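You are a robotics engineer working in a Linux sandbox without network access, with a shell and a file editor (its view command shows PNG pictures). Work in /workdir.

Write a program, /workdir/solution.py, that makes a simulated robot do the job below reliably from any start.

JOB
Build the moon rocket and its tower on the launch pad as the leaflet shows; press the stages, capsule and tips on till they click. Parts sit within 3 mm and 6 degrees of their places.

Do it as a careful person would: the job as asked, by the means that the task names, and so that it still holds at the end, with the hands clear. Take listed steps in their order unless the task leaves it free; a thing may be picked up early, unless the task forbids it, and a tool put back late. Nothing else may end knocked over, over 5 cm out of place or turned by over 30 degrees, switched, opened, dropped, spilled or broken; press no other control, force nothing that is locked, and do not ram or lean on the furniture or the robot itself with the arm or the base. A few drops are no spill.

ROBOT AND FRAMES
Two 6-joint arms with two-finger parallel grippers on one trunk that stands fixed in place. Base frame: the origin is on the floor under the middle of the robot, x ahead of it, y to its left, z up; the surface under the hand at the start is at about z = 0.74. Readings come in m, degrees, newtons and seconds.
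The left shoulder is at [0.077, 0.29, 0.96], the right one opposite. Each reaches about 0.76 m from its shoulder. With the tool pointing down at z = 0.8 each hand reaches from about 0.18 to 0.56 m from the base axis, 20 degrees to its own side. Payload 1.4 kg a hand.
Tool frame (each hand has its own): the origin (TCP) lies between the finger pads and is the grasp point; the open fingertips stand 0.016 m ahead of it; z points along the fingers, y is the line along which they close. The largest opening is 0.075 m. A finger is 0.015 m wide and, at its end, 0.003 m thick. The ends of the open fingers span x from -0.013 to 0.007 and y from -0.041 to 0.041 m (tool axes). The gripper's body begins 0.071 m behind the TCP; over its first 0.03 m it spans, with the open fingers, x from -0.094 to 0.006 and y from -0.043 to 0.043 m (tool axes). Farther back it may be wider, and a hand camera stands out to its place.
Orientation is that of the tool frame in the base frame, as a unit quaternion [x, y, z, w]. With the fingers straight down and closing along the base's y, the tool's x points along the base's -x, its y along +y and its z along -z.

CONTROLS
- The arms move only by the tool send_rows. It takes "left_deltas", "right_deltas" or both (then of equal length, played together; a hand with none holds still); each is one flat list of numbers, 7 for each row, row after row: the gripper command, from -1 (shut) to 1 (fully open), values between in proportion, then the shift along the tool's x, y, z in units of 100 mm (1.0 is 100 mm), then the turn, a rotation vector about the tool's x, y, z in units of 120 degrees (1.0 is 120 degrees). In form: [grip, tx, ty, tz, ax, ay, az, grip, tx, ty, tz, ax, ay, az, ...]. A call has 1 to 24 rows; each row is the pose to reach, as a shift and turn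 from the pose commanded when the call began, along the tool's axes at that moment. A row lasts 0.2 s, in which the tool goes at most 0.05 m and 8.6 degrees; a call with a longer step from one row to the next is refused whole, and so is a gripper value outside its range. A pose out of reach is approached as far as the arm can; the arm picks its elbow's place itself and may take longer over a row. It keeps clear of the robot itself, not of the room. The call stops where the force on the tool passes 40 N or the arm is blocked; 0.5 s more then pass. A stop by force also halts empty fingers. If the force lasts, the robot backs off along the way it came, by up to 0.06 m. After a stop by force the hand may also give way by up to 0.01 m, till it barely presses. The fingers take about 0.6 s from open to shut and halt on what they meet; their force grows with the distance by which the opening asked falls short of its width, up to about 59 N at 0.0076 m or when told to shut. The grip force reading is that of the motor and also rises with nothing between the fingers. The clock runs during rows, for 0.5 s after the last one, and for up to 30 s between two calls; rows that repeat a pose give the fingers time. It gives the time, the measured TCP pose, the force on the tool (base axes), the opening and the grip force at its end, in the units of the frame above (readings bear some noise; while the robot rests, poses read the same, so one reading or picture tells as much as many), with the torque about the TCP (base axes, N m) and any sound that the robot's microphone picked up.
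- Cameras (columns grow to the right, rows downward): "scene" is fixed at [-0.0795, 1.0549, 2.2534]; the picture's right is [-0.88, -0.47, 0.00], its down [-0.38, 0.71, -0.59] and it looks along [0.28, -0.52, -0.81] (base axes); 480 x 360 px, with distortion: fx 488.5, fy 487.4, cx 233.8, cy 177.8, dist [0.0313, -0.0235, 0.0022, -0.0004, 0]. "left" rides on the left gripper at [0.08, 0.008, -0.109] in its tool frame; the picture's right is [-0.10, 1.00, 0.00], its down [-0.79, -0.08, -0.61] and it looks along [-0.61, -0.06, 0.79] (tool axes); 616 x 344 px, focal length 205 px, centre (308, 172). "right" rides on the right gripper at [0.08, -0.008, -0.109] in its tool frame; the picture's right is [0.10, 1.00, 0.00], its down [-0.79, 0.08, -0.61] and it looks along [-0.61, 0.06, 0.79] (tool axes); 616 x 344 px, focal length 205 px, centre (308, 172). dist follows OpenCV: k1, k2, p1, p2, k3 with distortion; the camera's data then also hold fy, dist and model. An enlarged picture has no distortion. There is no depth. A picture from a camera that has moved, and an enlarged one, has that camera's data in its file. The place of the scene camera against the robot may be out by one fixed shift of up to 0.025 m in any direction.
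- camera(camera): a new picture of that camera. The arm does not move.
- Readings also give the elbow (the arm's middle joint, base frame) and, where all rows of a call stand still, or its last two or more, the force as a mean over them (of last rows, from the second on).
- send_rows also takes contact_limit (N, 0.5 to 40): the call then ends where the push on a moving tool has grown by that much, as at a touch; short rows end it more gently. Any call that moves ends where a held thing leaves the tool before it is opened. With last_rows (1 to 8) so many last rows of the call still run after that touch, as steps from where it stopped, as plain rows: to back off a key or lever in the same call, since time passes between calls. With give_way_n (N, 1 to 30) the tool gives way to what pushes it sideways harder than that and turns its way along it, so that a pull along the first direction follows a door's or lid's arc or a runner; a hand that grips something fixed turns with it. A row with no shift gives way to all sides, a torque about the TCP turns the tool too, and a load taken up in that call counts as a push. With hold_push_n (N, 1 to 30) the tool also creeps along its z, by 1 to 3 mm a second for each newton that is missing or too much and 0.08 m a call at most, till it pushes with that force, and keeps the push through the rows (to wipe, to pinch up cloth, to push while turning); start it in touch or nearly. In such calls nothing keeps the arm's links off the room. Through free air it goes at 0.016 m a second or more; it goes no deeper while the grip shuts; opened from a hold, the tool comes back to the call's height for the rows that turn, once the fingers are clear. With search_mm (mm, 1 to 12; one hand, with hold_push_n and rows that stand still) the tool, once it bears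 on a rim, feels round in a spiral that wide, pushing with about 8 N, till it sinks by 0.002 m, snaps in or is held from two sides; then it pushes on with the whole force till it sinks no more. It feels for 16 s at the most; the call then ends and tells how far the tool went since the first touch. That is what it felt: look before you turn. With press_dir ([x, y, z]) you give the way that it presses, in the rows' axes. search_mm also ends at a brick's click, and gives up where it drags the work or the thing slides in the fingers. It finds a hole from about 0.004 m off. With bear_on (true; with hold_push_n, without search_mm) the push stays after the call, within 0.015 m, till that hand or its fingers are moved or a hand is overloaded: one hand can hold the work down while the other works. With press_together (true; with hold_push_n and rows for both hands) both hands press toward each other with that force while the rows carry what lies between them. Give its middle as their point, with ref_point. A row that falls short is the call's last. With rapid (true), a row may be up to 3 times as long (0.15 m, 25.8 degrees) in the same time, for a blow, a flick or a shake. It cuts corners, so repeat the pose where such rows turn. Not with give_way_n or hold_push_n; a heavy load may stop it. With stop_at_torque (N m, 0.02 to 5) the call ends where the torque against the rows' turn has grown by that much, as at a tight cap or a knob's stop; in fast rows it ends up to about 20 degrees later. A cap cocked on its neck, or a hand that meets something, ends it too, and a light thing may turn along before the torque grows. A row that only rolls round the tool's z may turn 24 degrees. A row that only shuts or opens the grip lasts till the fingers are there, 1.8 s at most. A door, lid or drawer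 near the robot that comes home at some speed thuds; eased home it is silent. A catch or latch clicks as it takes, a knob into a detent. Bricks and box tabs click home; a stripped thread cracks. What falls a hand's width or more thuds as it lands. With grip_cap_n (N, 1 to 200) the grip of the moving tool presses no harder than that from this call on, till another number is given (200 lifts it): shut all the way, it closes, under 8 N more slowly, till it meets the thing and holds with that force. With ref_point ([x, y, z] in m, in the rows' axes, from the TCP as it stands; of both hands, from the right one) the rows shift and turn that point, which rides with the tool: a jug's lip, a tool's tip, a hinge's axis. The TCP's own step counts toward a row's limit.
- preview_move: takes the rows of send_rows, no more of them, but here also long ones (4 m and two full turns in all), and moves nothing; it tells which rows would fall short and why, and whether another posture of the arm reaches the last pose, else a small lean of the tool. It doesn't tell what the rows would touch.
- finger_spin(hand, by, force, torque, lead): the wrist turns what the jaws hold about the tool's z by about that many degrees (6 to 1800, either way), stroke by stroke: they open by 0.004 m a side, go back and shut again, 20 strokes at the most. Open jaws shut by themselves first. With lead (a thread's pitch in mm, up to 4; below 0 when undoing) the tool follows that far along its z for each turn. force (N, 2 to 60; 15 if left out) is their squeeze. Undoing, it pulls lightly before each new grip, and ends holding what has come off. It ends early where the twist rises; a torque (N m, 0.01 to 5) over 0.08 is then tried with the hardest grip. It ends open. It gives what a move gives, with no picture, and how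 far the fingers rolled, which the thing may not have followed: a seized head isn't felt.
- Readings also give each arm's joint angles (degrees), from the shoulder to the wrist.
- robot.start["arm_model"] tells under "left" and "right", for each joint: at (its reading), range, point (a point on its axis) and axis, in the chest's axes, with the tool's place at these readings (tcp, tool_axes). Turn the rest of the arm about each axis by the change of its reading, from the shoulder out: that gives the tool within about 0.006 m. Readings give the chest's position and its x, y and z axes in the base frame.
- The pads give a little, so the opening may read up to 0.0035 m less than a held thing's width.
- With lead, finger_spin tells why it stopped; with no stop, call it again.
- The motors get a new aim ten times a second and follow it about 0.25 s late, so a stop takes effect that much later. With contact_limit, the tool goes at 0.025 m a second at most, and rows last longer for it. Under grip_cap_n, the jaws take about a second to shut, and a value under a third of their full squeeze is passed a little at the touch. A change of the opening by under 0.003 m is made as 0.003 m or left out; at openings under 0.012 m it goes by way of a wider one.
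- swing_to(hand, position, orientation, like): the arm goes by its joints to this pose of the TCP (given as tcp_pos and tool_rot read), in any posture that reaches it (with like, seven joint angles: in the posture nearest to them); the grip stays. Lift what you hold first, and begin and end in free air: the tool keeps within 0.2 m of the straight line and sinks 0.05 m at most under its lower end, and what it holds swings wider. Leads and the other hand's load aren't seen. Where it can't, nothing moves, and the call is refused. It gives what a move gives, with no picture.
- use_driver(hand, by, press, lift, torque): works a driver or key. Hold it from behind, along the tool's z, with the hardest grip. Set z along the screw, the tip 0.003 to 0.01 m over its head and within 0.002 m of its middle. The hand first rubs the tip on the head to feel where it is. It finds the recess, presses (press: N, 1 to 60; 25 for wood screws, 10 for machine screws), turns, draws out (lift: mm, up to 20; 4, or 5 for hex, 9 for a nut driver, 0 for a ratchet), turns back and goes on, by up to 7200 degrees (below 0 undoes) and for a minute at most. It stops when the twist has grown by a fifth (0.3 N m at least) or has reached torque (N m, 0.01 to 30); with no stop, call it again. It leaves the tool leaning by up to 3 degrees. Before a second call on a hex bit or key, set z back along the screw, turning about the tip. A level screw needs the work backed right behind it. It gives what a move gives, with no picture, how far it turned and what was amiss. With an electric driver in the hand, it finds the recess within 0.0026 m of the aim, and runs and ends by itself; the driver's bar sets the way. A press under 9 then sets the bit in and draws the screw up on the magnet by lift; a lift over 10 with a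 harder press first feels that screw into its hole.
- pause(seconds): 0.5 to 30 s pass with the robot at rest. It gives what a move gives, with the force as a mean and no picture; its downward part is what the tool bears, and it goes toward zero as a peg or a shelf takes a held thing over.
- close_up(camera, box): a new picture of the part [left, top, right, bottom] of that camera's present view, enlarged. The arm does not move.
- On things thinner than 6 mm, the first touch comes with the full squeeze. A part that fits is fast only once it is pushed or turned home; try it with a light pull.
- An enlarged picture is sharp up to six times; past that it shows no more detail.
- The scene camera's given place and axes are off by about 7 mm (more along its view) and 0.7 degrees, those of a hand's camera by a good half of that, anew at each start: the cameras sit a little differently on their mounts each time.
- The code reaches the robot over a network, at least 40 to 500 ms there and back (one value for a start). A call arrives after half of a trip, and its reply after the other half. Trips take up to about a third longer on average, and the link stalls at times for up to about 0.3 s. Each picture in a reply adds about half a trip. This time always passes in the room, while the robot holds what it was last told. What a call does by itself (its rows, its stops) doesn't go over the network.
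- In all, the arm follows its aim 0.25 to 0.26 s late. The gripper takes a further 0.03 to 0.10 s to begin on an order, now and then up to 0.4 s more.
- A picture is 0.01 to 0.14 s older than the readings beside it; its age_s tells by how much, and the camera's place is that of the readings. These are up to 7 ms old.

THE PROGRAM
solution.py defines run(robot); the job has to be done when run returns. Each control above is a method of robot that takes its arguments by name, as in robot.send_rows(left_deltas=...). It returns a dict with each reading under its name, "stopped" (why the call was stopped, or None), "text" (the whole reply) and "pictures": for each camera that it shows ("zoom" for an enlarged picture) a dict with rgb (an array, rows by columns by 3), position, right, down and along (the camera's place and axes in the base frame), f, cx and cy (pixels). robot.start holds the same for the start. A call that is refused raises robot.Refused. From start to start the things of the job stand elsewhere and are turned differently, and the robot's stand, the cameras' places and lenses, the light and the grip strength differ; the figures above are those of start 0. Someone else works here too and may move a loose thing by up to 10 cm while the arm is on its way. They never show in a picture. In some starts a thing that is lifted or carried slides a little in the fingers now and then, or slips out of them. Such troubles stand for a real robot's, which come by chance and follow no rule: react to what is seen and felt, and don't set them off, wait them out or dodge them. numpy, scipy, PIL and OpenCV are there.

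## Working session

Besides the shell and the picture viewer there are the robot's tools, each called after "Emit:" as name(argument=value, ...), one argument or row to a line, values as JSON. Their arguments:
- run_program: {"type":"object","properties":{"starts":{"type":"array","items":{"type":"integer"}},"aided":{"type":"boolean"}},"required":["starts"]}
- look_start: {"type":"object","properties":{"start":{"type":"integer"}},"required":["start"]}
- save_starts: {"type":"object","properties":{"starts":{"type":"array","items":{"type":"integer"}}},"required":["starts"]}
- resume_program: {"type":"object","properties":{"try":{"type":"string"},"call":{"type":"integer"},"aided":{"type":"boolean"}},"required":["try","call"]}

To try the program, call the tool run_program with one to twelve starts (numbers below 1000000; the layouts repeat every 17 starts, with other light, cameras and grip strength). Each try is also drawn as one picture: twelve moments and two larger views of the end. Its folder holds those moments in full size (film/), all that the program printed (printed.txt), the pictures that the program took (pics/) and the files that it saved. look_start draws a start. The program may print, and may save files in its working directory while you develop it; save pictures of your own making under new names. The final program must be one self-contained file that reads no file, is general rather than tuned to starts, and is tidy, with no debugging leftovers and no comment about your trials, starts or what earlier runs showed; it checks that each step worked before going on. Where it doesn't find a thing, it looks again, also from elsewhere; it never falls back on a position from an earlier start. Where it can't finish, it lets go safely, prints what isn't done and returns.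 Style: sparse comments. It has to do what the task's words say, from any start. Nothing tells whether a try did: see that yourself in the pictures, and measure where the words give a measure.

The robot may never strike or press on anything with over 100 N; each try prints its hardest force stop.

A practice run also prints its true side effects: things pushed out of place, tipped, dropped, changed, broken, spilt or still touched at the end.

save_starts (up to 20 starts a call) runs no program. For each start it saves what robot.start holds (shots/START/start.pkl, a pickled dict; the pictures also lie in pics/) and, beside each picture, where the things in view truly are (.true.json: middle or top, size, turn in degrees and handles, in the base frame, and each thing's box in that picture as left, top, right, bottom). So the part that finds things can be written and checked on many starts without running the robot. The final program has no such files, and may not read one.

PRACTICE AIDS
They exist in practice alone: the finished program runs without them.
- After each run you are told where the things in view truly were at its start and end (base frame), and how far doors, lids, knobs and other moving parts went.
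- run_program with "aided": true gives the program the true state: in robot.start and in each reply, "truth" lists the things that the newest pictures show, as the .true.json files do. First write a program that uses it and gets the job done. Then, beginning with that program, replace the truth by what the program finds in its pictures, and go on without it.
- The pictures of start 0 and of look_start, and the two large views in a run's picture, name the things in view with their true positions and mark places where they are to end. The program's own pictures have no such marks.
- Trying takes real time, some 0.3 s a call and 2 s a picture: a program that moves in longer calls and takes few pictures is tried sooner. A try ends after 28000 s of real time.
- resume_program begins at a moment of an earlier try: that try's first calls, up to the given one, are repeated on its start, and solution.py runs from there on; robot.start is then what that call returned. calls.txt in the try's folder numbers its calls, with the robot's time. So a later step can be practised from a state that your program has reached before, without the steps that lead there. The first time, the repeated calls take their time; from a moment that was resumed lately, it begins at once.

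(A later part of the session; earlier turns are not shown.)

View /workdir/pics/scenes0.png

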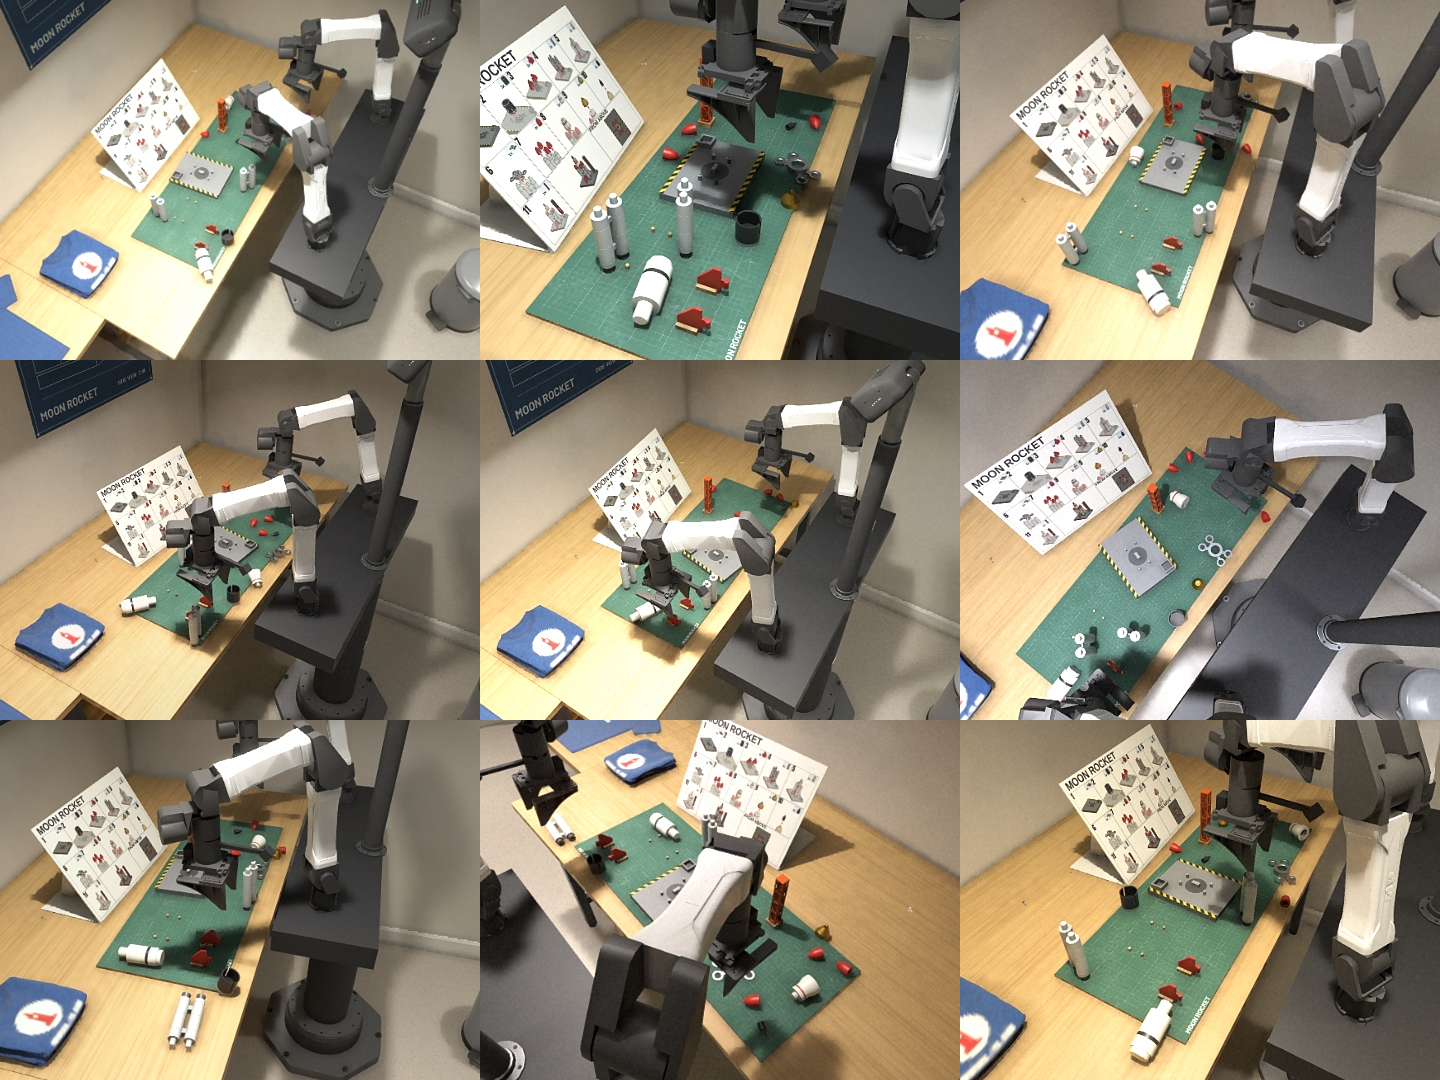

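View /workdir/pics/scenes1.png

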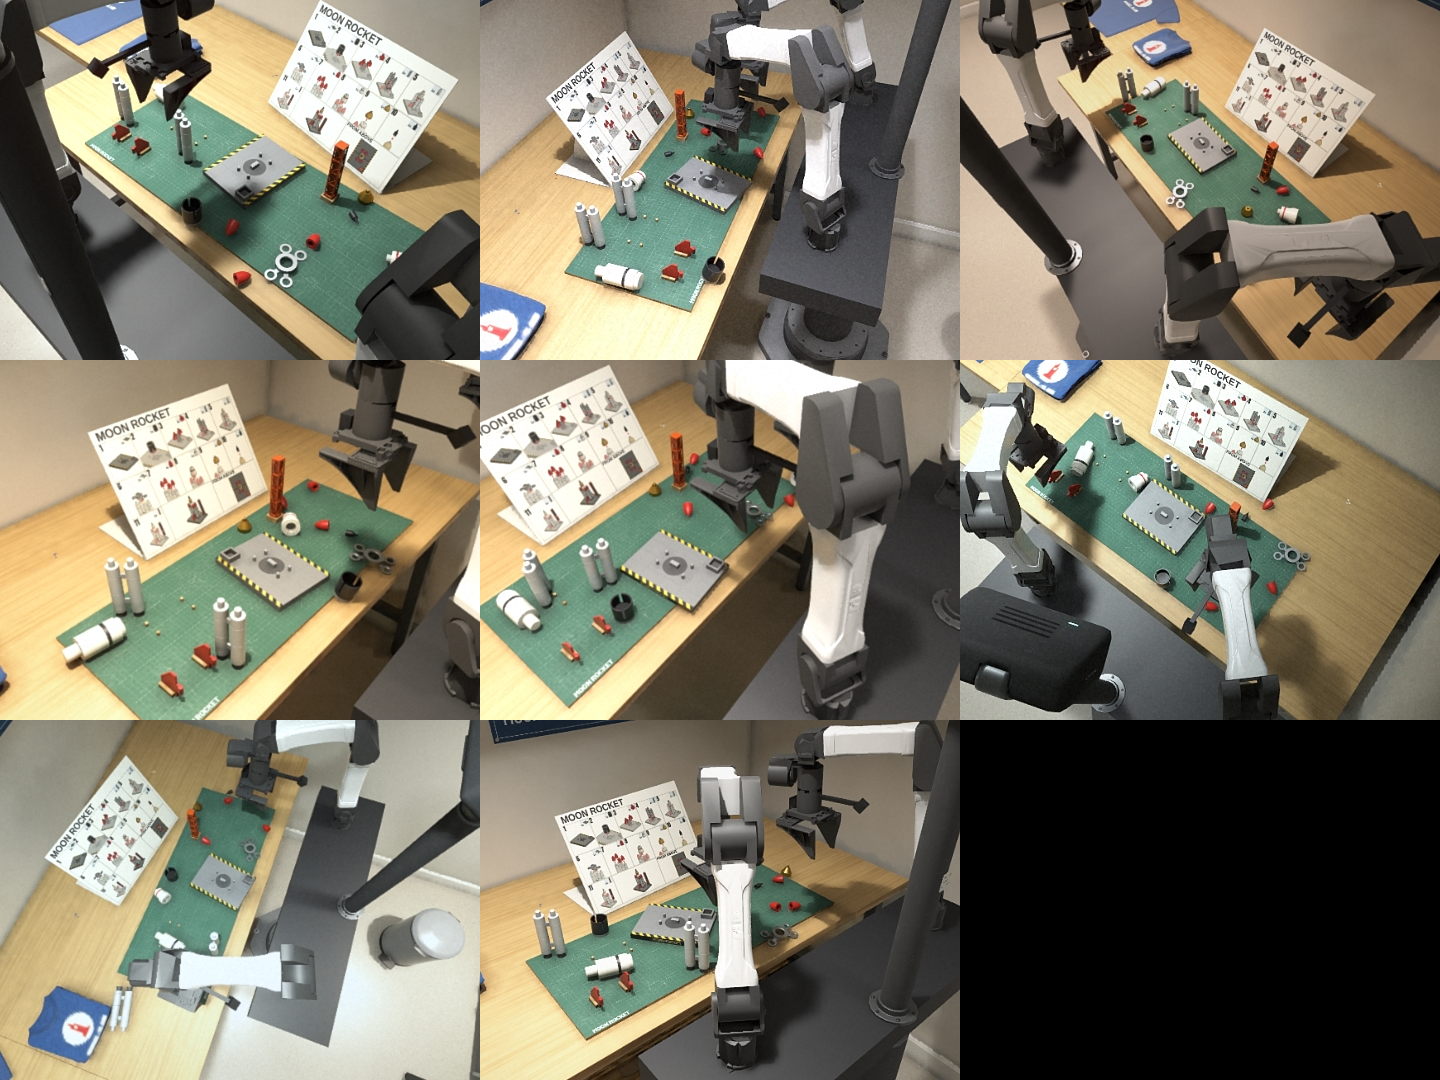

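```bash
cd /workdir; python3 -c "
import json
for s in range(7,17):
    th={}
    t=json.load(open(f'/workdir/shots/{s}/pics/000_scene.true.json'))['things']
    print('START',s, len(t))
    for x in t: print('   ',x['name'][-10:].ljust(10),x['centre'],x['yaw'],x['tilt'])
"
cat > solution.py <<'EOF'
def run(robot):
    for box in ([270,0,470,150],[270,50,470,200],[290,10,370,70],[350,30,430,90],[390,50,470,110],[265,55,345,115],[320,70,400,130],[360,90,440,150],[270,100,350,160],[330,130,410,190],
                [200,125,310,210],[80,70,160,160],[160,100,240,230],[310,130,390,220],[215,210,325,295],[360,215,440,275]):
        robot.close_up(camera="scene", box=box)
EOF
```

```text
START 7 16
    launch pad [0.463, 0.173, 0.764] -1.0 0
    tail unit  [0.351, 0.39, 0.772] -4.0 0
    tail fin   [0.414, 0.383, 0.775] -91.0 0
    oster pair [0.631, 0.238, 0.816] 172.0 0
    tail fin   [0.416, 0.458, 0.775] -91.0 0
    oster pair [0.347, 0.62, 0.752] 154.0 90
    oster yoke [0.427, -0.086, 0.755] 141.0 0
    unch tower [0.595, -0.056, 0.833] -91.0 0
    irst stage [0.589, 0.394, 0.77] 2.0 90
    ooster tip [0.618, -0.25, 0.759] 50.0 101
    ooster tip [0.596, -0.186, 0.759] -153.0 101
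    ooster tip [0.389, 0.045, 0.759] -95.0 101
    ooster tip [0.401, -0.172, 0.759] -176.0 101
    cond stage [0.502, -0.231, 0.768] -119.0 98
    ew capsule [0.664, -0.158, 0.762] 168.0 21
    nose spike [0.377, -0.232, 0.755] 156.0 90
START 8 16
    launch pad [0.484, 0.076, 0.764] -3.0 0
    tail unit  [0.601, 0.202, 0.772] -107.0 0
    tail fin   [0.372, 0.31, 0.775] -90.0 0
    oster pair [0.331, 0.105, 0.816] 34.0 0
    tail fin   [0.372, 0.385, 0.775] -90.0 0
    oster pair [0.576, 0.416, 0.816] -114.0 0
    oster yoke [0.315, -0.104, 0.755] -56.0 0
    unch tower [0.562, -0.125, 0.833] -90.0 0
    irst stage [0.362, 0.461, 0.768] 92.0 81
    ooster tip [0.425, -0.318, 0.759] -35.0 101
    ooster tip [0.464, -0.332, 0.759] -131.0 101
    ooster tip [0.268, 0.0, 0.751] -166.0 101
    ooster tip [0.613, -0.045, 0.759] -119.0 101
    cond stage [0.335, -0.29, 0.768] -78.0 98
    ew capsule [0.559, -0.242, 0.765] 42.0 0
    nose spike [0.517, -0.05, 0.755] -14.0 90
START 9 16
    launch pad [0.499, 0.189, 0.764] 175.0 0
    tail unit  [0.298, 0.194, 0.772] 152.0 0
    tail fin   [0.353, 0.437, 0.775] -88.0 0
    oster pair [0.42, 0.348, 0.816] 162.0 0
    tail fin   [0.351, 0.512, 0.775] -88.0 0
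    oster pair [0.406, 0.56, 0.816] -11.0 0
    oster yoke [0.345, -0.034, 0.755] 14.0 0
    unch tower [0.557, 0.008, 0.833] -88.0 0
    irst stage [0.538, 0.545, 0.77] 176.0 90
    ooster tip [0.265, 0.01, 0.751] 81.0 101
    ooster tip [0.381, -0.258, 0.751] 150.0 101
    ooster tip [0.432, -0.041, 0.759] -35.0 101
    ooster tip [0.33, 0.107, 0.759] 145.0 101
    cond stage [0.503, -0.202, 0.768] 163.0 98
    ew capsule [0.61, -0.053, 0.765] 97.0 0
    nose spike [0.542, -0.069, 0.755] -28.0 90
START 10 16
    launch pad [0.402, 0.106, 0.764] -13.0 0
    tail unit  [0.282, 0.392, 0.769] 9.0 16
    tail fin   [0.366, 0.358, 0.775] -90.0 0
    oster pair [0.56, 0.287, 0.816] 79.0 0
    tail fin   [0.365, 0.433, 0.775] -90.0 0
    oster pair [0.589, 0.403, 0.816] -89.0 0
    oster yoke [0.425, -0.088, 0.755] -101.0 0
    unch tower [0.559, -0.075, 0.833] -90.0 0
    irst stage [0.478, 0.481, 0.77] 93.0 90
    ooster tip [0.305, -0.066, 0.759] 173.0 101
    ooster tip [0.357, -0.279, 0.759] 141.0 101
    ooster tip [0.55, -0.286, 0.759] -103.0 101
    ooster tip [0.5, -0.118, 0.759] -64.0 101
    cond stage [0.592, 0.168, 0.768] -116.0 98
    ew capsule [0.585, -0.197, 0.765] -5.0 0
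    nose spike [0.56, 0.017, 0.755] 134.0 90
START 11 16
    launch pad [0.488, 0.153, 0.764] -91.0 0
    tail unit  [0.336, 0.255, 0.772] -133.0 0
    tail fin   [0.372, 0.36, 0.775] -90.0 0
    oster pair [0.557, 0.307, 0.816] 23.0 0
    tail fin   [0.372, 0.435, 0.775] -90.0 0
    oster pair [0.416, 0.512, 0.808] 89.0 0
    oster yoke [0.318, 0.04, 0.755] -149.0 0
    unch tower [0.562, -0.075, 0.833] -90.0 0
    irst stage [0.505, 0.484, 0.77] -77.0 90
    ooster tip [0.331, -0.087, 0.759] -137.0 101
    ooster tip [0.356, -0.147, 0.759] 80.0 101
    ooster tip [0.455, -0.282, 0.759] -12.0 101
    ooster tip [0.573, -0.142, 0.759] 110.0 101
    cond stage [0.522, -0.212, 0.768] 139.0 98
    ew capsule [0.439, -0.134, 0.765] 169.0 0
    nose spike [0.512, -0.094, 0.755] 16.0 90
START 12 16
    launch pad [0.492, 0.19, 0.764] -7.0 0
    tail unit  [0.335, 0.143, 0.769] -13.0 14
    tail fin   [0.422, 0.46, 0.775] -90.0 0
    oster pair [0.397, 0.424, 0.816] -84.0 0
    tail fin   [0.422, 0.535, 0.775] -90.0 0
    oster pair [0.618, 0.471, 0.816] -46.0 0
    oster yoke [0.351, 0.007, 0.755] -165.0 9
    unch tower [0.612, 0.025, 0.833] -90.0 0
    irst stage [0.592, 0.567, 0.77] -8.0 90
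    ooster tip [0.629, -0.029, 0.759] 92.0 101
    ooster tip [0.631, -0.157, 0.759] -58.0 101
    ooster tip [0.503, -0.015, 0.759] 71.0 101
    ooster tip [0.5, -0.273, 0.751] -125.0 101
    cond stage [0.559, 0.035, 0.768] -85.0 98
    ew capsule [0.639, 0.11, 0.765] 55.0 0
    nose spike [0.431, -0.039, 0.755] 112.0 90
START 13 16
    launch pad [0.474, 0.193, 0.763] -175.0 1
    tail unit  [0.475, 0.348, 0.772] -124.0 0
    tail fin   [0.48, 0.399, 0.775] -90.0 0
    oster pair [0.566, 0.322, 0.816] -17.0 0
    tail fin   [0.48, 0.474, 0.775] -90.0 0
    oster pair [0.636, 0.424, 0.816] 56.0 0
    oster yoke [0.447, -0.081, 0.755] -5.0 0
    unch tower [0.669, -0.036, 0.833] -90.0 0
    irst stage [0.634, 0.482, 0.77] -90.0 90
    ooster tip [0.486, -0.241, 0.759] -86.0 101
    ooster tip [0.716, -0.149, 0.759] 67.0 101
    ooster tip [0.58, 0.029, 0.759] 95.0 101
    ooster tip [0.396, -0.178, 0.753] -153.0 129
    cond stage [0.43, -0.276, 0.763] -66.0 112
    ew capsule [0.707, 0.023, 0.765] -11.0 0
    nose spike [0.698, -0.102, 0.755] 37.0 90
START 14 16
    launch pad [0.422, 0.2, 0.764] -90.0 0
    tail unit  [0.27, 0.085, 0.772] 6.0 0
    tail fin   [0.322, 0.46, 0.775] -90.0 0
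    oster pair [0.53, 0.252, 0.816] -16.0 0
    tail fin   [0.322, 0.535, 0.775] -90.0 0
    oster pair [0.54, 0.476, 0.816] 3.0 0
    oster yoke [0.549, -0.164, 0.755] 102.0 0
    unch tower [0.512, 0.025, 0.833] -90.0 0
    irst stage [0.42, 0.509, 0.77] 108.0 90
    ooster tip [0.636, -0.019, 0.751] 75.0 101
    ooster tip [0.434, -0.174, 0.759] -84.0 101
    ooster tip [0.52, 0.108, 0.759] -144.0 101
    ooster tip [0.292, -0.071, 0.759] -127.0 101
    cond stage [0.466, 0.328, 0.768] -82.0 98
    ew capsule [0.313, -0.135, 0.765] 34.0 0
    nose spike [0.569, 0.01, 0.755] -85.0 91
START 15 16
    launch pad [0.394, 0.022, 0.764] 169.0 0
    tail unit  [0.58, 0.066, 0.772] 59.0 0
    tail fin   [0.372, 0.31, 0.775] -90.0 0
    oster pair [0.336, 0.26, 0.816] -166.0 0
    tail fin   [0.372, 0.385, 0.775] -90.0 0
    oster pair [0.555, 0.548, 0.752] 156.0 90
    oster yoke [0.344, -0.142, 0.755] -48.0 0
    unch tower [0.562, -0.125, 0.833] -90.0 0
    irst stage [0.488, 0.299, 0.77] 79.0 90
    ooster tip [0.493, -0.319, 0.759] -98.0 101
    ooster tip [0.611, -0.193, 0.759] 14.0 101
    ooster tip [0.511, -0.113, 0.759] 122.0 101
    ooster tip [0.315, -0.249, 0.759] -14.0 101
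    cond stage [0.586, 0.148, 0.768] 30.0 98
    ew capsule [0.602, -0.25, 0.765] 18.0 0
    nose spike [0.509, -0.362, 0.747] -41.0 91
START 16 16
    launch pad [0.547, 0.084, 0.764] -143.0 0
    tail unit  [0.656, 0.251, 0.772] -92.0 0
    tail fin   [0.422, 0.31, 0.775] -90.0 0
    oster pair [0.375, 0.143, 0.816] -55.0 0
    tail fin   [0.422, 0.385, 0.775] -90.0 0
    oster pair [0.644, 0.386, 0.816] -35.0 0
    oster yoke [0.344, -0.11, 0.754] -99.0 11
    unch tower [0.612, -0.125, 0.833] -90.0 0
    irst stage [0.496, 0.313, 0.77] 162.0 90
    ooster tip [0.368, 0.007, 0.759] -174.0 101
    ooster tip [0.44, -0.186, 0.759] -58.0 101
    ooster tip [0.538, -0.302, 0.759] 1.0 101
    ooster tip [0.401, -0.235, 0.759] -149.0 101
    cond stage [0.622, -0.206, 0.768] -8.0 98
    ew capsule [0.558, -0.365, 0.761] 113.0 16
    nose spike [0.555, -0.238, 0.755] 5.0 90
```

Emit:
run_program(
  starts=[9],
)

```text
start 9: the program ran to its end; ended at 10 s after 16 calls; force stops 0; side effects: none; picture: runs/002_start9/film.png
truly, at the start (base frame, m): launch pad middle [0.499, 0.189, 0.764], turned 175.0 degrees; tail unit middle [0.298, 0.194, 0.772], turned 152.0 degrees; tail fin middle [0.353, 0.437, 0.775], turned -88.0 degrees; short booster pair middle [0.42, 0.348, 0.816], turned 162.0 degrees; tail fin middle [0.351, 0.512, 0.775], turned -88.0 degrees; short booster pair middle [0.406, 0.56, 0.816], turned -11.0 degrees; booster yoke middle [0.345, -0.034, 0.755], turned 14.0 degrees; launch tower middle [0.557, 0.008, 0.833], turned -88.0 degrees; first stage middle [0.538, 0.545, 0.77], turned 176.0 degrees; red booster tip middle [0.265, 0.01, 0.751], turned 81.0 degrees; red booster tip middle [0.381, -0.258, 0.751], turned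 150.0 degrees; red booster tip middle [0.432, -0.041, 0.759], turned -35.0 degrees; red booster tip middle [0.33, 0.107, 0.759], turned 145.0 degrees; second stage middle [0.503, -0.202, 0.768], turned 163.0 degrees; crew capsule middle [0.61, -0.053, 0.765], turned 97.0 degrees; nose spike middle [0.542, -0.069, 0.755], turned -28.0 degrees
truly, at the end (base frame, m): launch pad middle [0.499, 0.189, 0.764], turned 175.0 degrees; tail unit middle [0.298, 0.194, 0.772], turned 152.0 degrees; tail fin middle [0.353, 0.437, 0.775], turned -88.0 degrees; short booster pair middle [0.42, 0.348, 0.816], turned 162.0 degrees; tail fin middle [0.351, 0.512, 0.775], turned -88.0 degrees; short booster pair middle [0.406, 0.56, 0.816], turned -11.0 degrees; booster yoke middle [0.345, -0.034, 0.755], turned 14.0 degrees; launch tower middle [0.557, 0.008, 0.833], turned -88.0 degrees; first stage middle [0.538, 0.545, 0.77], turned 176.0 degrees; red booster tip middle [0.265, 0.01, 0.751], turned 81.0 degrees; red booster tip middle [0.381, -0.258, 0.751], turned 150.0 degrees; red booster tip middle [0.432, -0.041, 0.759], turned -35.0 degrees; red booster tip middle [0.33, 0.107, 0.759], turned 145.0 degrees; second stage middle [0.503, -0.202, 0.768], turned 163.0 degrees; crew capsule middle [0.61, -0.053, 0.765], turned 97.0 degrees; nose spike middle [0.542, -0.069, 0.755], turned -28.0 degrees
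```

```bash
cd /workdir; ls runs/002_start9 runs/002_start9/pics; cat runs/002_start9/calls.txt; cat runs/002_start9/pics/001_zoom.json; python3 -c "
import cv2,glob
for f in sorted(glob.glob('runs/002_start9/pics/*.png')): print(f, cv2.imread(f).shape)"
```

```text
runs/002_start9:
calls.txt
film
film.png
pics
printed.txt
solution.py

runs/002_start9/pics:
000_left.json
000_left.png
000_right.json
000_right.png
000_scene.json
000_scene.png
001_zoom.json
001_zoom.png
002_zoom.json
002_zoom.png
003_zoom.json
003_zoom.png
004_zoom.json
004_zoom.png
005_zoom.json
005_zoom.png
006_zoom.json
006_zoom.png
007_zoom.json
007_zoom.png
008_zoom.json
008_zoom.png
009_zoom.json
009_zoom.png
011_zoom.json
011_zoom.png
012_zoom.json
012_zoom.png
013_zoom.json
013_zoom.png
014_zoom.json
014_zoom.png
015_zoom.json
015_zoom.png
016_zoom.json
016_zoom.png
017_zoom.json
017_zoom.png
1 0.2 s close_up
2 0.8 s close_up
3 1.4 s close_up
4 2.0 s close_up
5 2.7 s close_up
6 3.3 s close_up
7 3.9 s close_up
8 4.5 s close_up
9 5.1 s close_up
10 5.7 s close_up
11 6.3 s close_up
12 7.0 s close_up
13 7.5 s close_up
14 8.1 s close_up
15 8.8 s close_up
16 9.4 s close_up
{"position": [-0.1367, -0.3122, 1.6152], "right": [0.6865, -0.7271, 0.0], "down": [-0.5244, -0.4952, -0.6927], "along": [0.5036, 0.4756, -0.7212], "f": 1166.6, "cx": -83.9, "cy": 424.9, "age_s": 0.113}runs/002_start9/pics/000_left.png (344, 616, 3)
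runs/002_start9/pics/000_right.png (344, 616, 3)
runs/002_start9/pics/000_scene.png (360, 480, 3)
runs/002_start9/pics/001_zoom.png (358, 480, 3)
runs/002_start9/pics/002_zoom.png (358, 480, 3)
runs/002_start9/pics/003_zoom.png (358, 480, 3)
runs/002_start9/pics/004_zoom.png (358, 480, 3)
runs/002_start9/pics/005_zoom.png (358, 480, 3)
runs/002_start9/pics/006_zoom.png (358, 480, 3)
runs/002_start9/pics/007_zoom.png (358, 480, 3)
runs/002_start9/pics/008_zoom.png (358, 480, 3)
runs/002_start9/pics/009_zoom.png (358, 480, 3)
runs/002_start9/pics/011_zoom.png (358, 480, 3)
runs/002_start9/pics/012_zoom.png (358, 480, 3)
runs/002_start9/pics/013_zoom.png (358, 480, 3)
runs/002_start9/pics/014_zoom.png (358, 480, 3)
runs/002_start9/pics/015_zoom.png (358, 480, 3)
runs/002_start9/pics/016_zoom.png (358, 480, 3)
runs/002_start9/pics/017_zoom.png (358, 480, 3)
```

View /workdir/runs/002_start9/film.png

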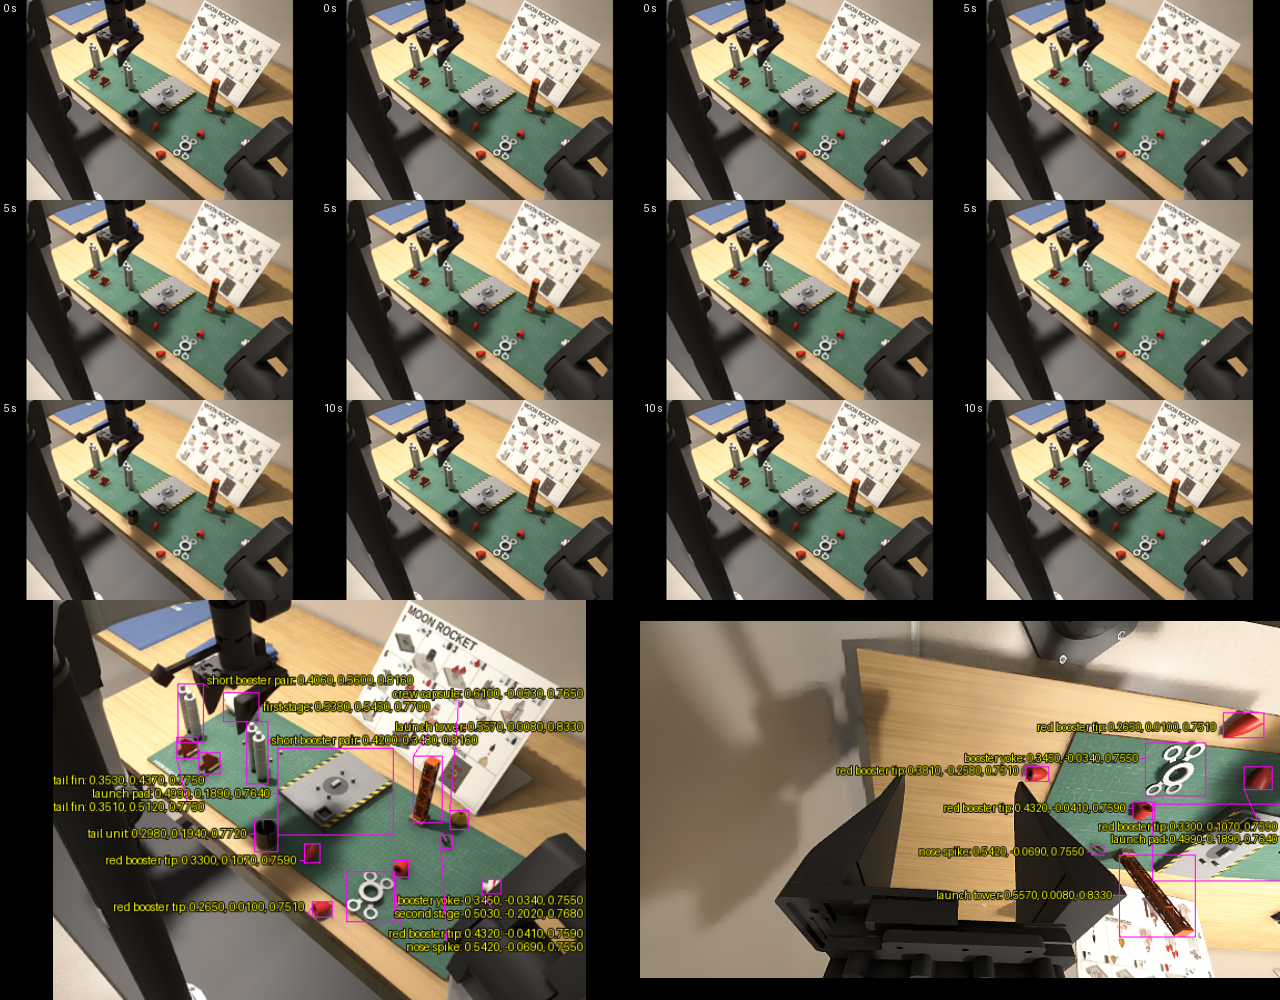

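```bash
cd /workdir; cat > mont.py <<'EOF'
import sys,cv2,numpy as np
def mont(files,out,cols=3,scale=1.0,label=True):
    ims=[cv2.imread(f) if isinstance(f,str) else f for f in files]
    ims=[cv2.resize(i,None,fx=scale,fy=scale,interpolation=cv2.INTER_AREA if scale<1 else cv2.INTER_CUBIC) if scale!=1 else i for i in ims]
    h=max(i.shape[0] for i in ims); w=max(i.shape[1] for i in ims)
    rows=(len(ims)+cols-1)//cols
    M=np.zeros((rows*h,cols*w,3),np.uint8)
    for k,i in enumerate(ims):
        r,c=divmod(k,cols); M[r*h:r*h+i.shape[0],c*w:c*w+i.shape[1]]=i
        if label and isinstance(files[k],str): cv2.putText(M,files[k].split('/')[-1][:-4],(c*w+3,r*h+14),0,0.45,(0,255,255),1)
    cv2.imwrite(out,M)
if __name__=='__main__':
    mont(sys.argv[4:],sys.argv[1],int(sys.argv[2]),float(sys.argv[3]))
EOF
P=runs/002_start9/pics; python3 mont.py pics/a.png 3 1 $P/00[1-9]_zoom.png; python3 mont.py pics/b.png 3 1 $P/01*_zoom.png
```

```text
(no output)
```

View /workdir/pics/a.png

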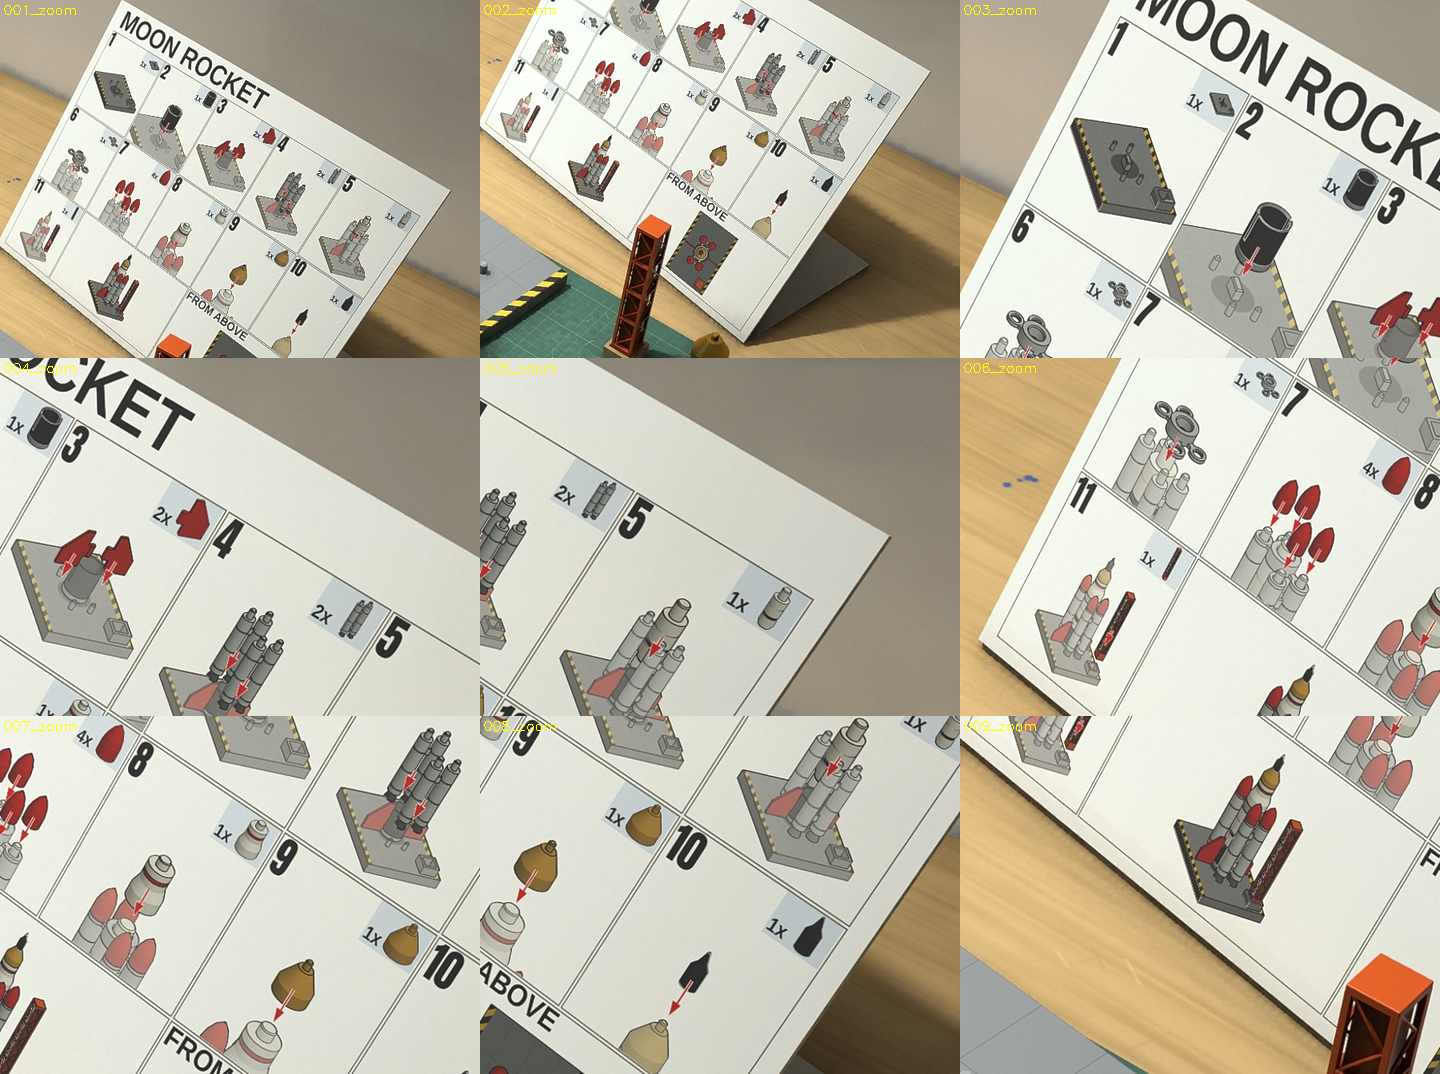

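View /workdir/pics/b.png

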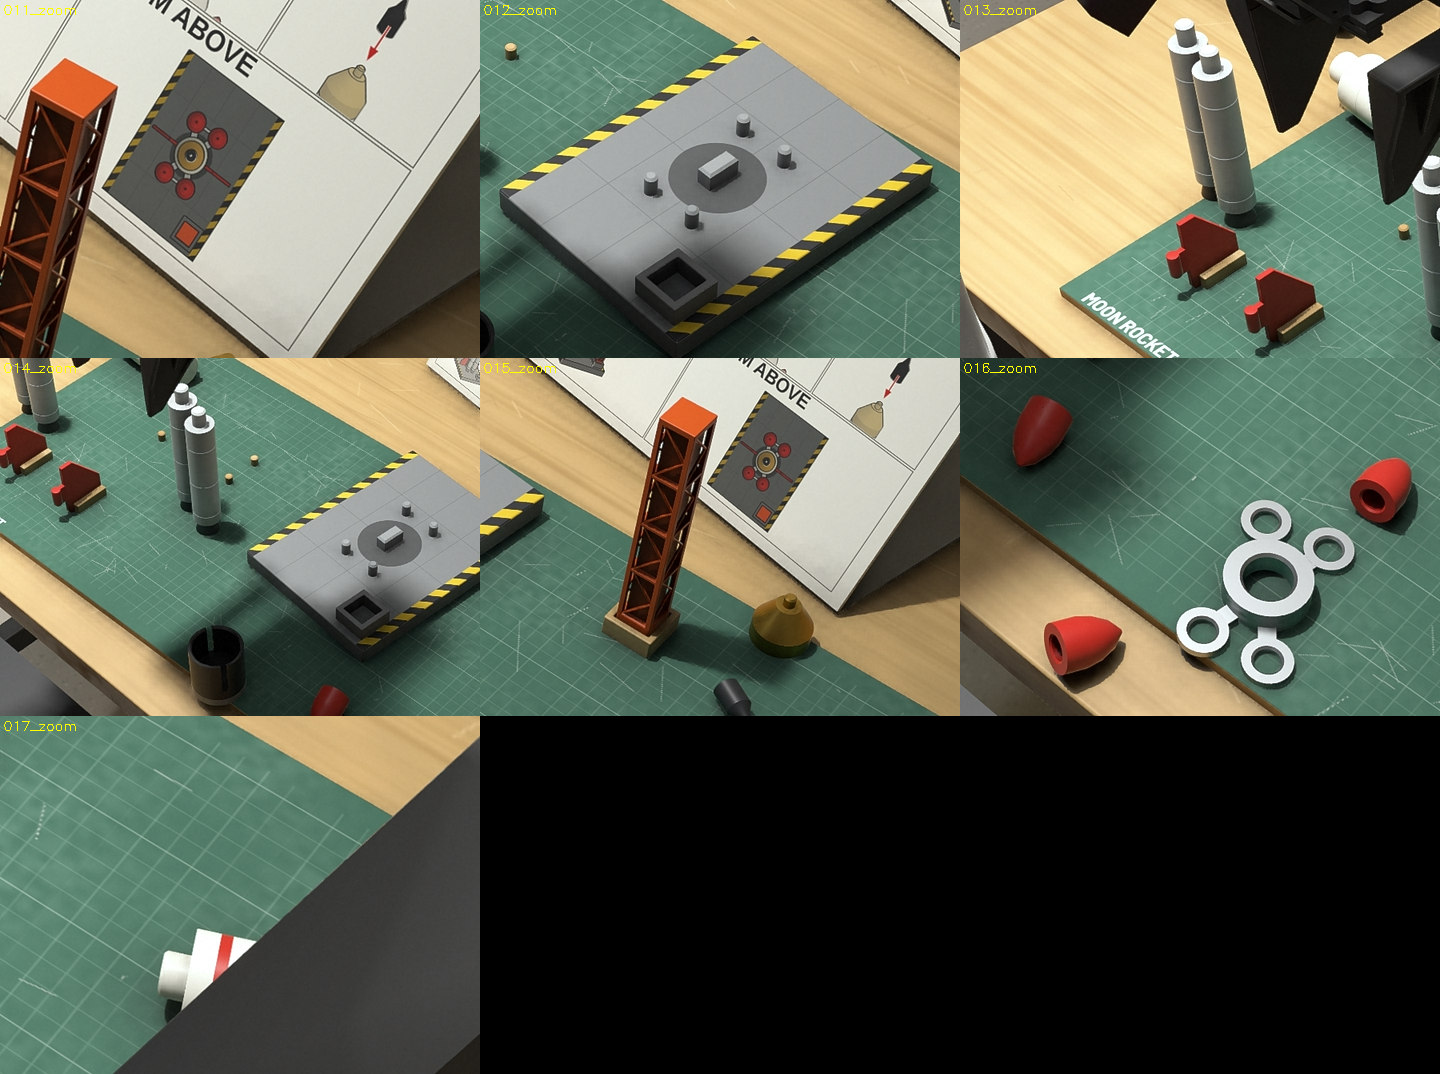

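```bash
cd /workdir; cat > solution.py <<'EOF'
import os, sys, time
def show(r):
    print({k:v for k,v in r.items() if k not in ('pictures','text','truth','arm_model')})
    print('TEXT', r['text'])
    print('PICS', {k:v['rgb'].shape for k,v in r.get('pictures',{}).items()})
def run(robot):
    print(os.getcwd(), os.listdir('.'), sys.path, os.path.exists('/workdir/mont.py'), os.cpu_count())
    print([a for a in dir(robot) if not a.startswith('_')])
    print(robot.start.get('truth'))
    t=time.time()
    r=robot.send_rows(left_deltas=[1,0,0,0.2,0,0,0, 1,0,0,0.4,0,0,0]); print(time.time()-t); t=time.time()
    show(r)
    print(r.get('truth'))
    r=robot.pause(seconds=0.5); print(time.time()-t); t=time.time()
    show(r)
    r=robot.camera(camera='left'); print(time.time()-t); t=time.time()
    show(r)
    r=robot.close_up(camera='left',box=[200,50,400,250]); print(time.time()-t); t=time.time()
    show(r)
    r=robot.preview_move(left_deltas=[1,0,0,0.2,0,0,0, 1,-4,0,0.4,0,0,0]); print(time.time()-t); t=time.time()
    show(r)
    r=robot.swing_to(hand='left',position=[0.35,0.3,0.95],orientation=[0,1,0,0]); print(time.time()-t); t=time.time()
    show(r)
    r=robot.send_rows(left_deltas=[1,0,0,0,0,0,0]*24); print(time.time()-t); t=time.time()
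    show(r)
    for box in ([0,0,616,344],[100,100,200,200],[100,100,300,150],[100,100,150,300],[100.5,100.5,140,130]):
        r=robot.close_up(camera='left',box=box); print(time.time()-t); t=time.time()
        p=r['pictures']['zoom']; print(box,p['rgb'].shape,p['f'],p['cx'],p['cy'],p['position'],p['right'])
EOF
```

```text
(no output)
```

Emit:
run_program(
  starts=[9],
  aided=true,
)

```text
start 9: the program ran to its end; ended at 14 s after 12 calls; force stops 0; side effects: none; picture: runs/003_start9/film.png
truly, at the start (base frame, m): launch pad middle [0.499, 0.189, 0.764], turned 175.0 degrees; tail unit middle [0.298, 0.194, 0.772], turned 152.0 degrees; tail fin middle [0.353, 0.437, 0.775], turned -88.0 degrees; short booster pair middle [0.42, 0.348, 0.816], turned 162.0 degrees; tail fin middle [0.351, 0.512, 0.775], turned -88.0 degrees; short booster pair middle [0.406, 0.56, 0.816], turned -11.0 degrees; booster yoke middle [0.345, -0.034, 0.755], turned 14.0 degrees; launch tower middle [0.557, 0.008, 0.833], turned -88.0 degrees; first stage middle [0.538, 0.545, 0.77], turned 176.0 degrees; red booster tip middle [0.265, 0.01, 0.751], turned 81.0 degrees; red booster tip middle [0.381, -0.258, 0.751], turned 150.0 degrees; red booster tip middle [0.432, -0.041, 0.759], turned -35.0 degrees; red booster tip middle [0.33, 0.107, 0.759], turned 145.0 degrees; second stage middle [0.503, -0.202, 0.768], turned 163.0 degrees; crew capsule middle [0.61, -0.053, 0.765], turned 97.0 degrees; nose spike middle [0.542, -0.069, 0.755], turned -28.0 degrees
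truly, at the end (base frame, m): launch pad middle [0.499, 0.189, 0.764], turned 175.0 degrees; tail unit middle [0.298, 0.194, 0.772], turned 152.0 degrees; tail fin middle [0.353, 0.437, 0.775], turned -88.0 degrees; short booster pair middle [0.42, 0.348, 0.816], turned 162.0 degrees; tail fin middle [0.351, 0.512, 0.775], turned -88.0 degrees; short booster pair middle [0.406, 0.56, 0.816], turned -11.0 degrees; booster yoke middle [0.345, -0.034, 0.755], turned 14.0 degrees; launch tower middle [0.557, 0.008, 0.833], turned -88.0 degrees; first stage middle [0.538, 0.545, 0.77], turned 176.0 degrees; red booster tip middle [0.265, 0.01, 0.751], turned 81.0 degrees; red booster tip middle [0.381, -0.258, 0.751], turned 150.0 degrees; red booster tip middle [0.432, -0.041, 0.759], turned -35.0 degrees; red booster tip middle [0.33, 0.107, 0.759], turned 145.0 degrees; second stage middle [0.503, -0.202, 0.768], turned 163.0 degrees; crew capsule middle [0.61, -0.053, 0.765], turned 97.0 degrees; nose spike middle [0.542, -0.069, 0.755], turned -28.0 degrees
0, 1.0, 0.0], [0.0, 0.0, 1.0]]
PICS {}
3.44684100151062
{'stopped': None, 'time': 11.2, 'left_tcp_pos': [0.3457, 0.2988, 0.9497], 'left_tool_rot': [-0.001, 1.0, 0.001, -0.004], 'left_contact_force': [-1.3, -0.6, -0.6], 'left_mean force': [-1.31, -0.34, -0.56], 'left_ft_torque': [0.0, -0.01, 0.03], 'left_width': 0.075, 'left_gripper_force': 0.0, 'left_joint angles': [0.2, 13.4, 0.0, 96.6, 70.6, 90.1, 0.3], 'left_elbow': [0.141, 0.2999, 1.2169], 'right_tcp_pos': [0.2953, -0.4054, 0.9682], 'right_tool_rot': [0.001, 1.0, -0.005, -0.005], 'right_contact_force': [0.3, -0.6, 0.5], 'right_mean force': [-0.07, -0.01, 0.07], 'right_ft_torque': [0.0, -0.01, 0.01], 'right_width': 0.075, 'right_gripper_force': 0.0, 'right_joint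 angles': [-20.3, 6.2, 0.0, 100.8, 73.4, 90.8, -20.2], 'right_elbow': [0.105, -0.3171, 1.2219], "left joints allow a turn about the tool's z of": [120.0, -120.0], 'chest position': [0.0, 0.0002, 0.9603], 'chest axes': [[1.0, 0.0, 0.0], [0.0, 1.0, 0.0], [0.0, 0.0, 1.0]]}
TEXT time: 11.2
left_tcp_pos: [0.3457, 0.2988, 0.9497]
left_tool_rot: [-0.001, 1.0, 0.001, -0.004]
left_contact_force: [-1.3, -0.6, -0.6]
left_mean force: [-1.31, -0.34, -0.56]
left_ft_torque: [0.0, -0.01, 0.03]
left_width: 0.075
left_gripper_force: 0.0
left_joint angles: [0.2, 13.4, 0.0, 96.6, 70.6, 90.1, 0.3]
left_elbow: [0.141, 0.2999, 1.2169]
right_tcp_pos: [0.2953, -0.4054, 0.9682]
right_tool_rot: [0.001, 1.0, -0.005, -0.005]
right_contact_force: [0.3, -0.6, 0.5]
right_mean force: [-0.07, -0.01, 0.07]
right_ft_torque: [0.0, -0.01, 0.01]
right_width: 0.075
right_gripper_force: 0.0
right_joint angles: [-20.3, 6.2, 0.0, 100.8, 73.4, 90.8, -20.2]
right_elbow: [0.105, -0.3171, 1.2219]
left joints allow a turn about the tool's z of: [120.0, -120.0]
chest position: [0.0, 0.0002, 0.9603]
chest axes: [[1.0, 0.0, 0.0], [0.0, 1.0, 0.0], [0.0, 0.0, 1.0]]
PICS {}
0.9427800178527832
[0, 0, 616, 344] (344, 616, 3) 204.9 308.0 172.0 [0.2663 0.3074 1.0612] [9.660e-02 9.953e-01 6.000e-04]
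0.6543872356414795
[100, 100, 200, 200] (344, 616, 3) 704.9 851.5 247.7 [0.2663 0.3074 1.0612] [9.650e-02 9.953e-01 7.000e-04]
0.6642301082611084
[100, 100, 300, 150] (344, 616, 3) 631.1 640.6 316.8 [0.2663 0.3074 1.0612] [9.650e-02 9.953e-01 7.000e-04]
0.6271822452545166
[100, 100, 150, 300] (344, 616, 3) 352.4 529.8 123.8 [0.2663 0.3074 1.0612] [9.640e-02 9.953e-01 7.000e-04]
0.6371171474456787
[100.5, 100.5, 140, 130] (344, 616, 3) 2389.5 2497.4 833.8 [0.2664 0.3075 1.0612] [9.640e-02 9.953e-01 7.000e-04]
```

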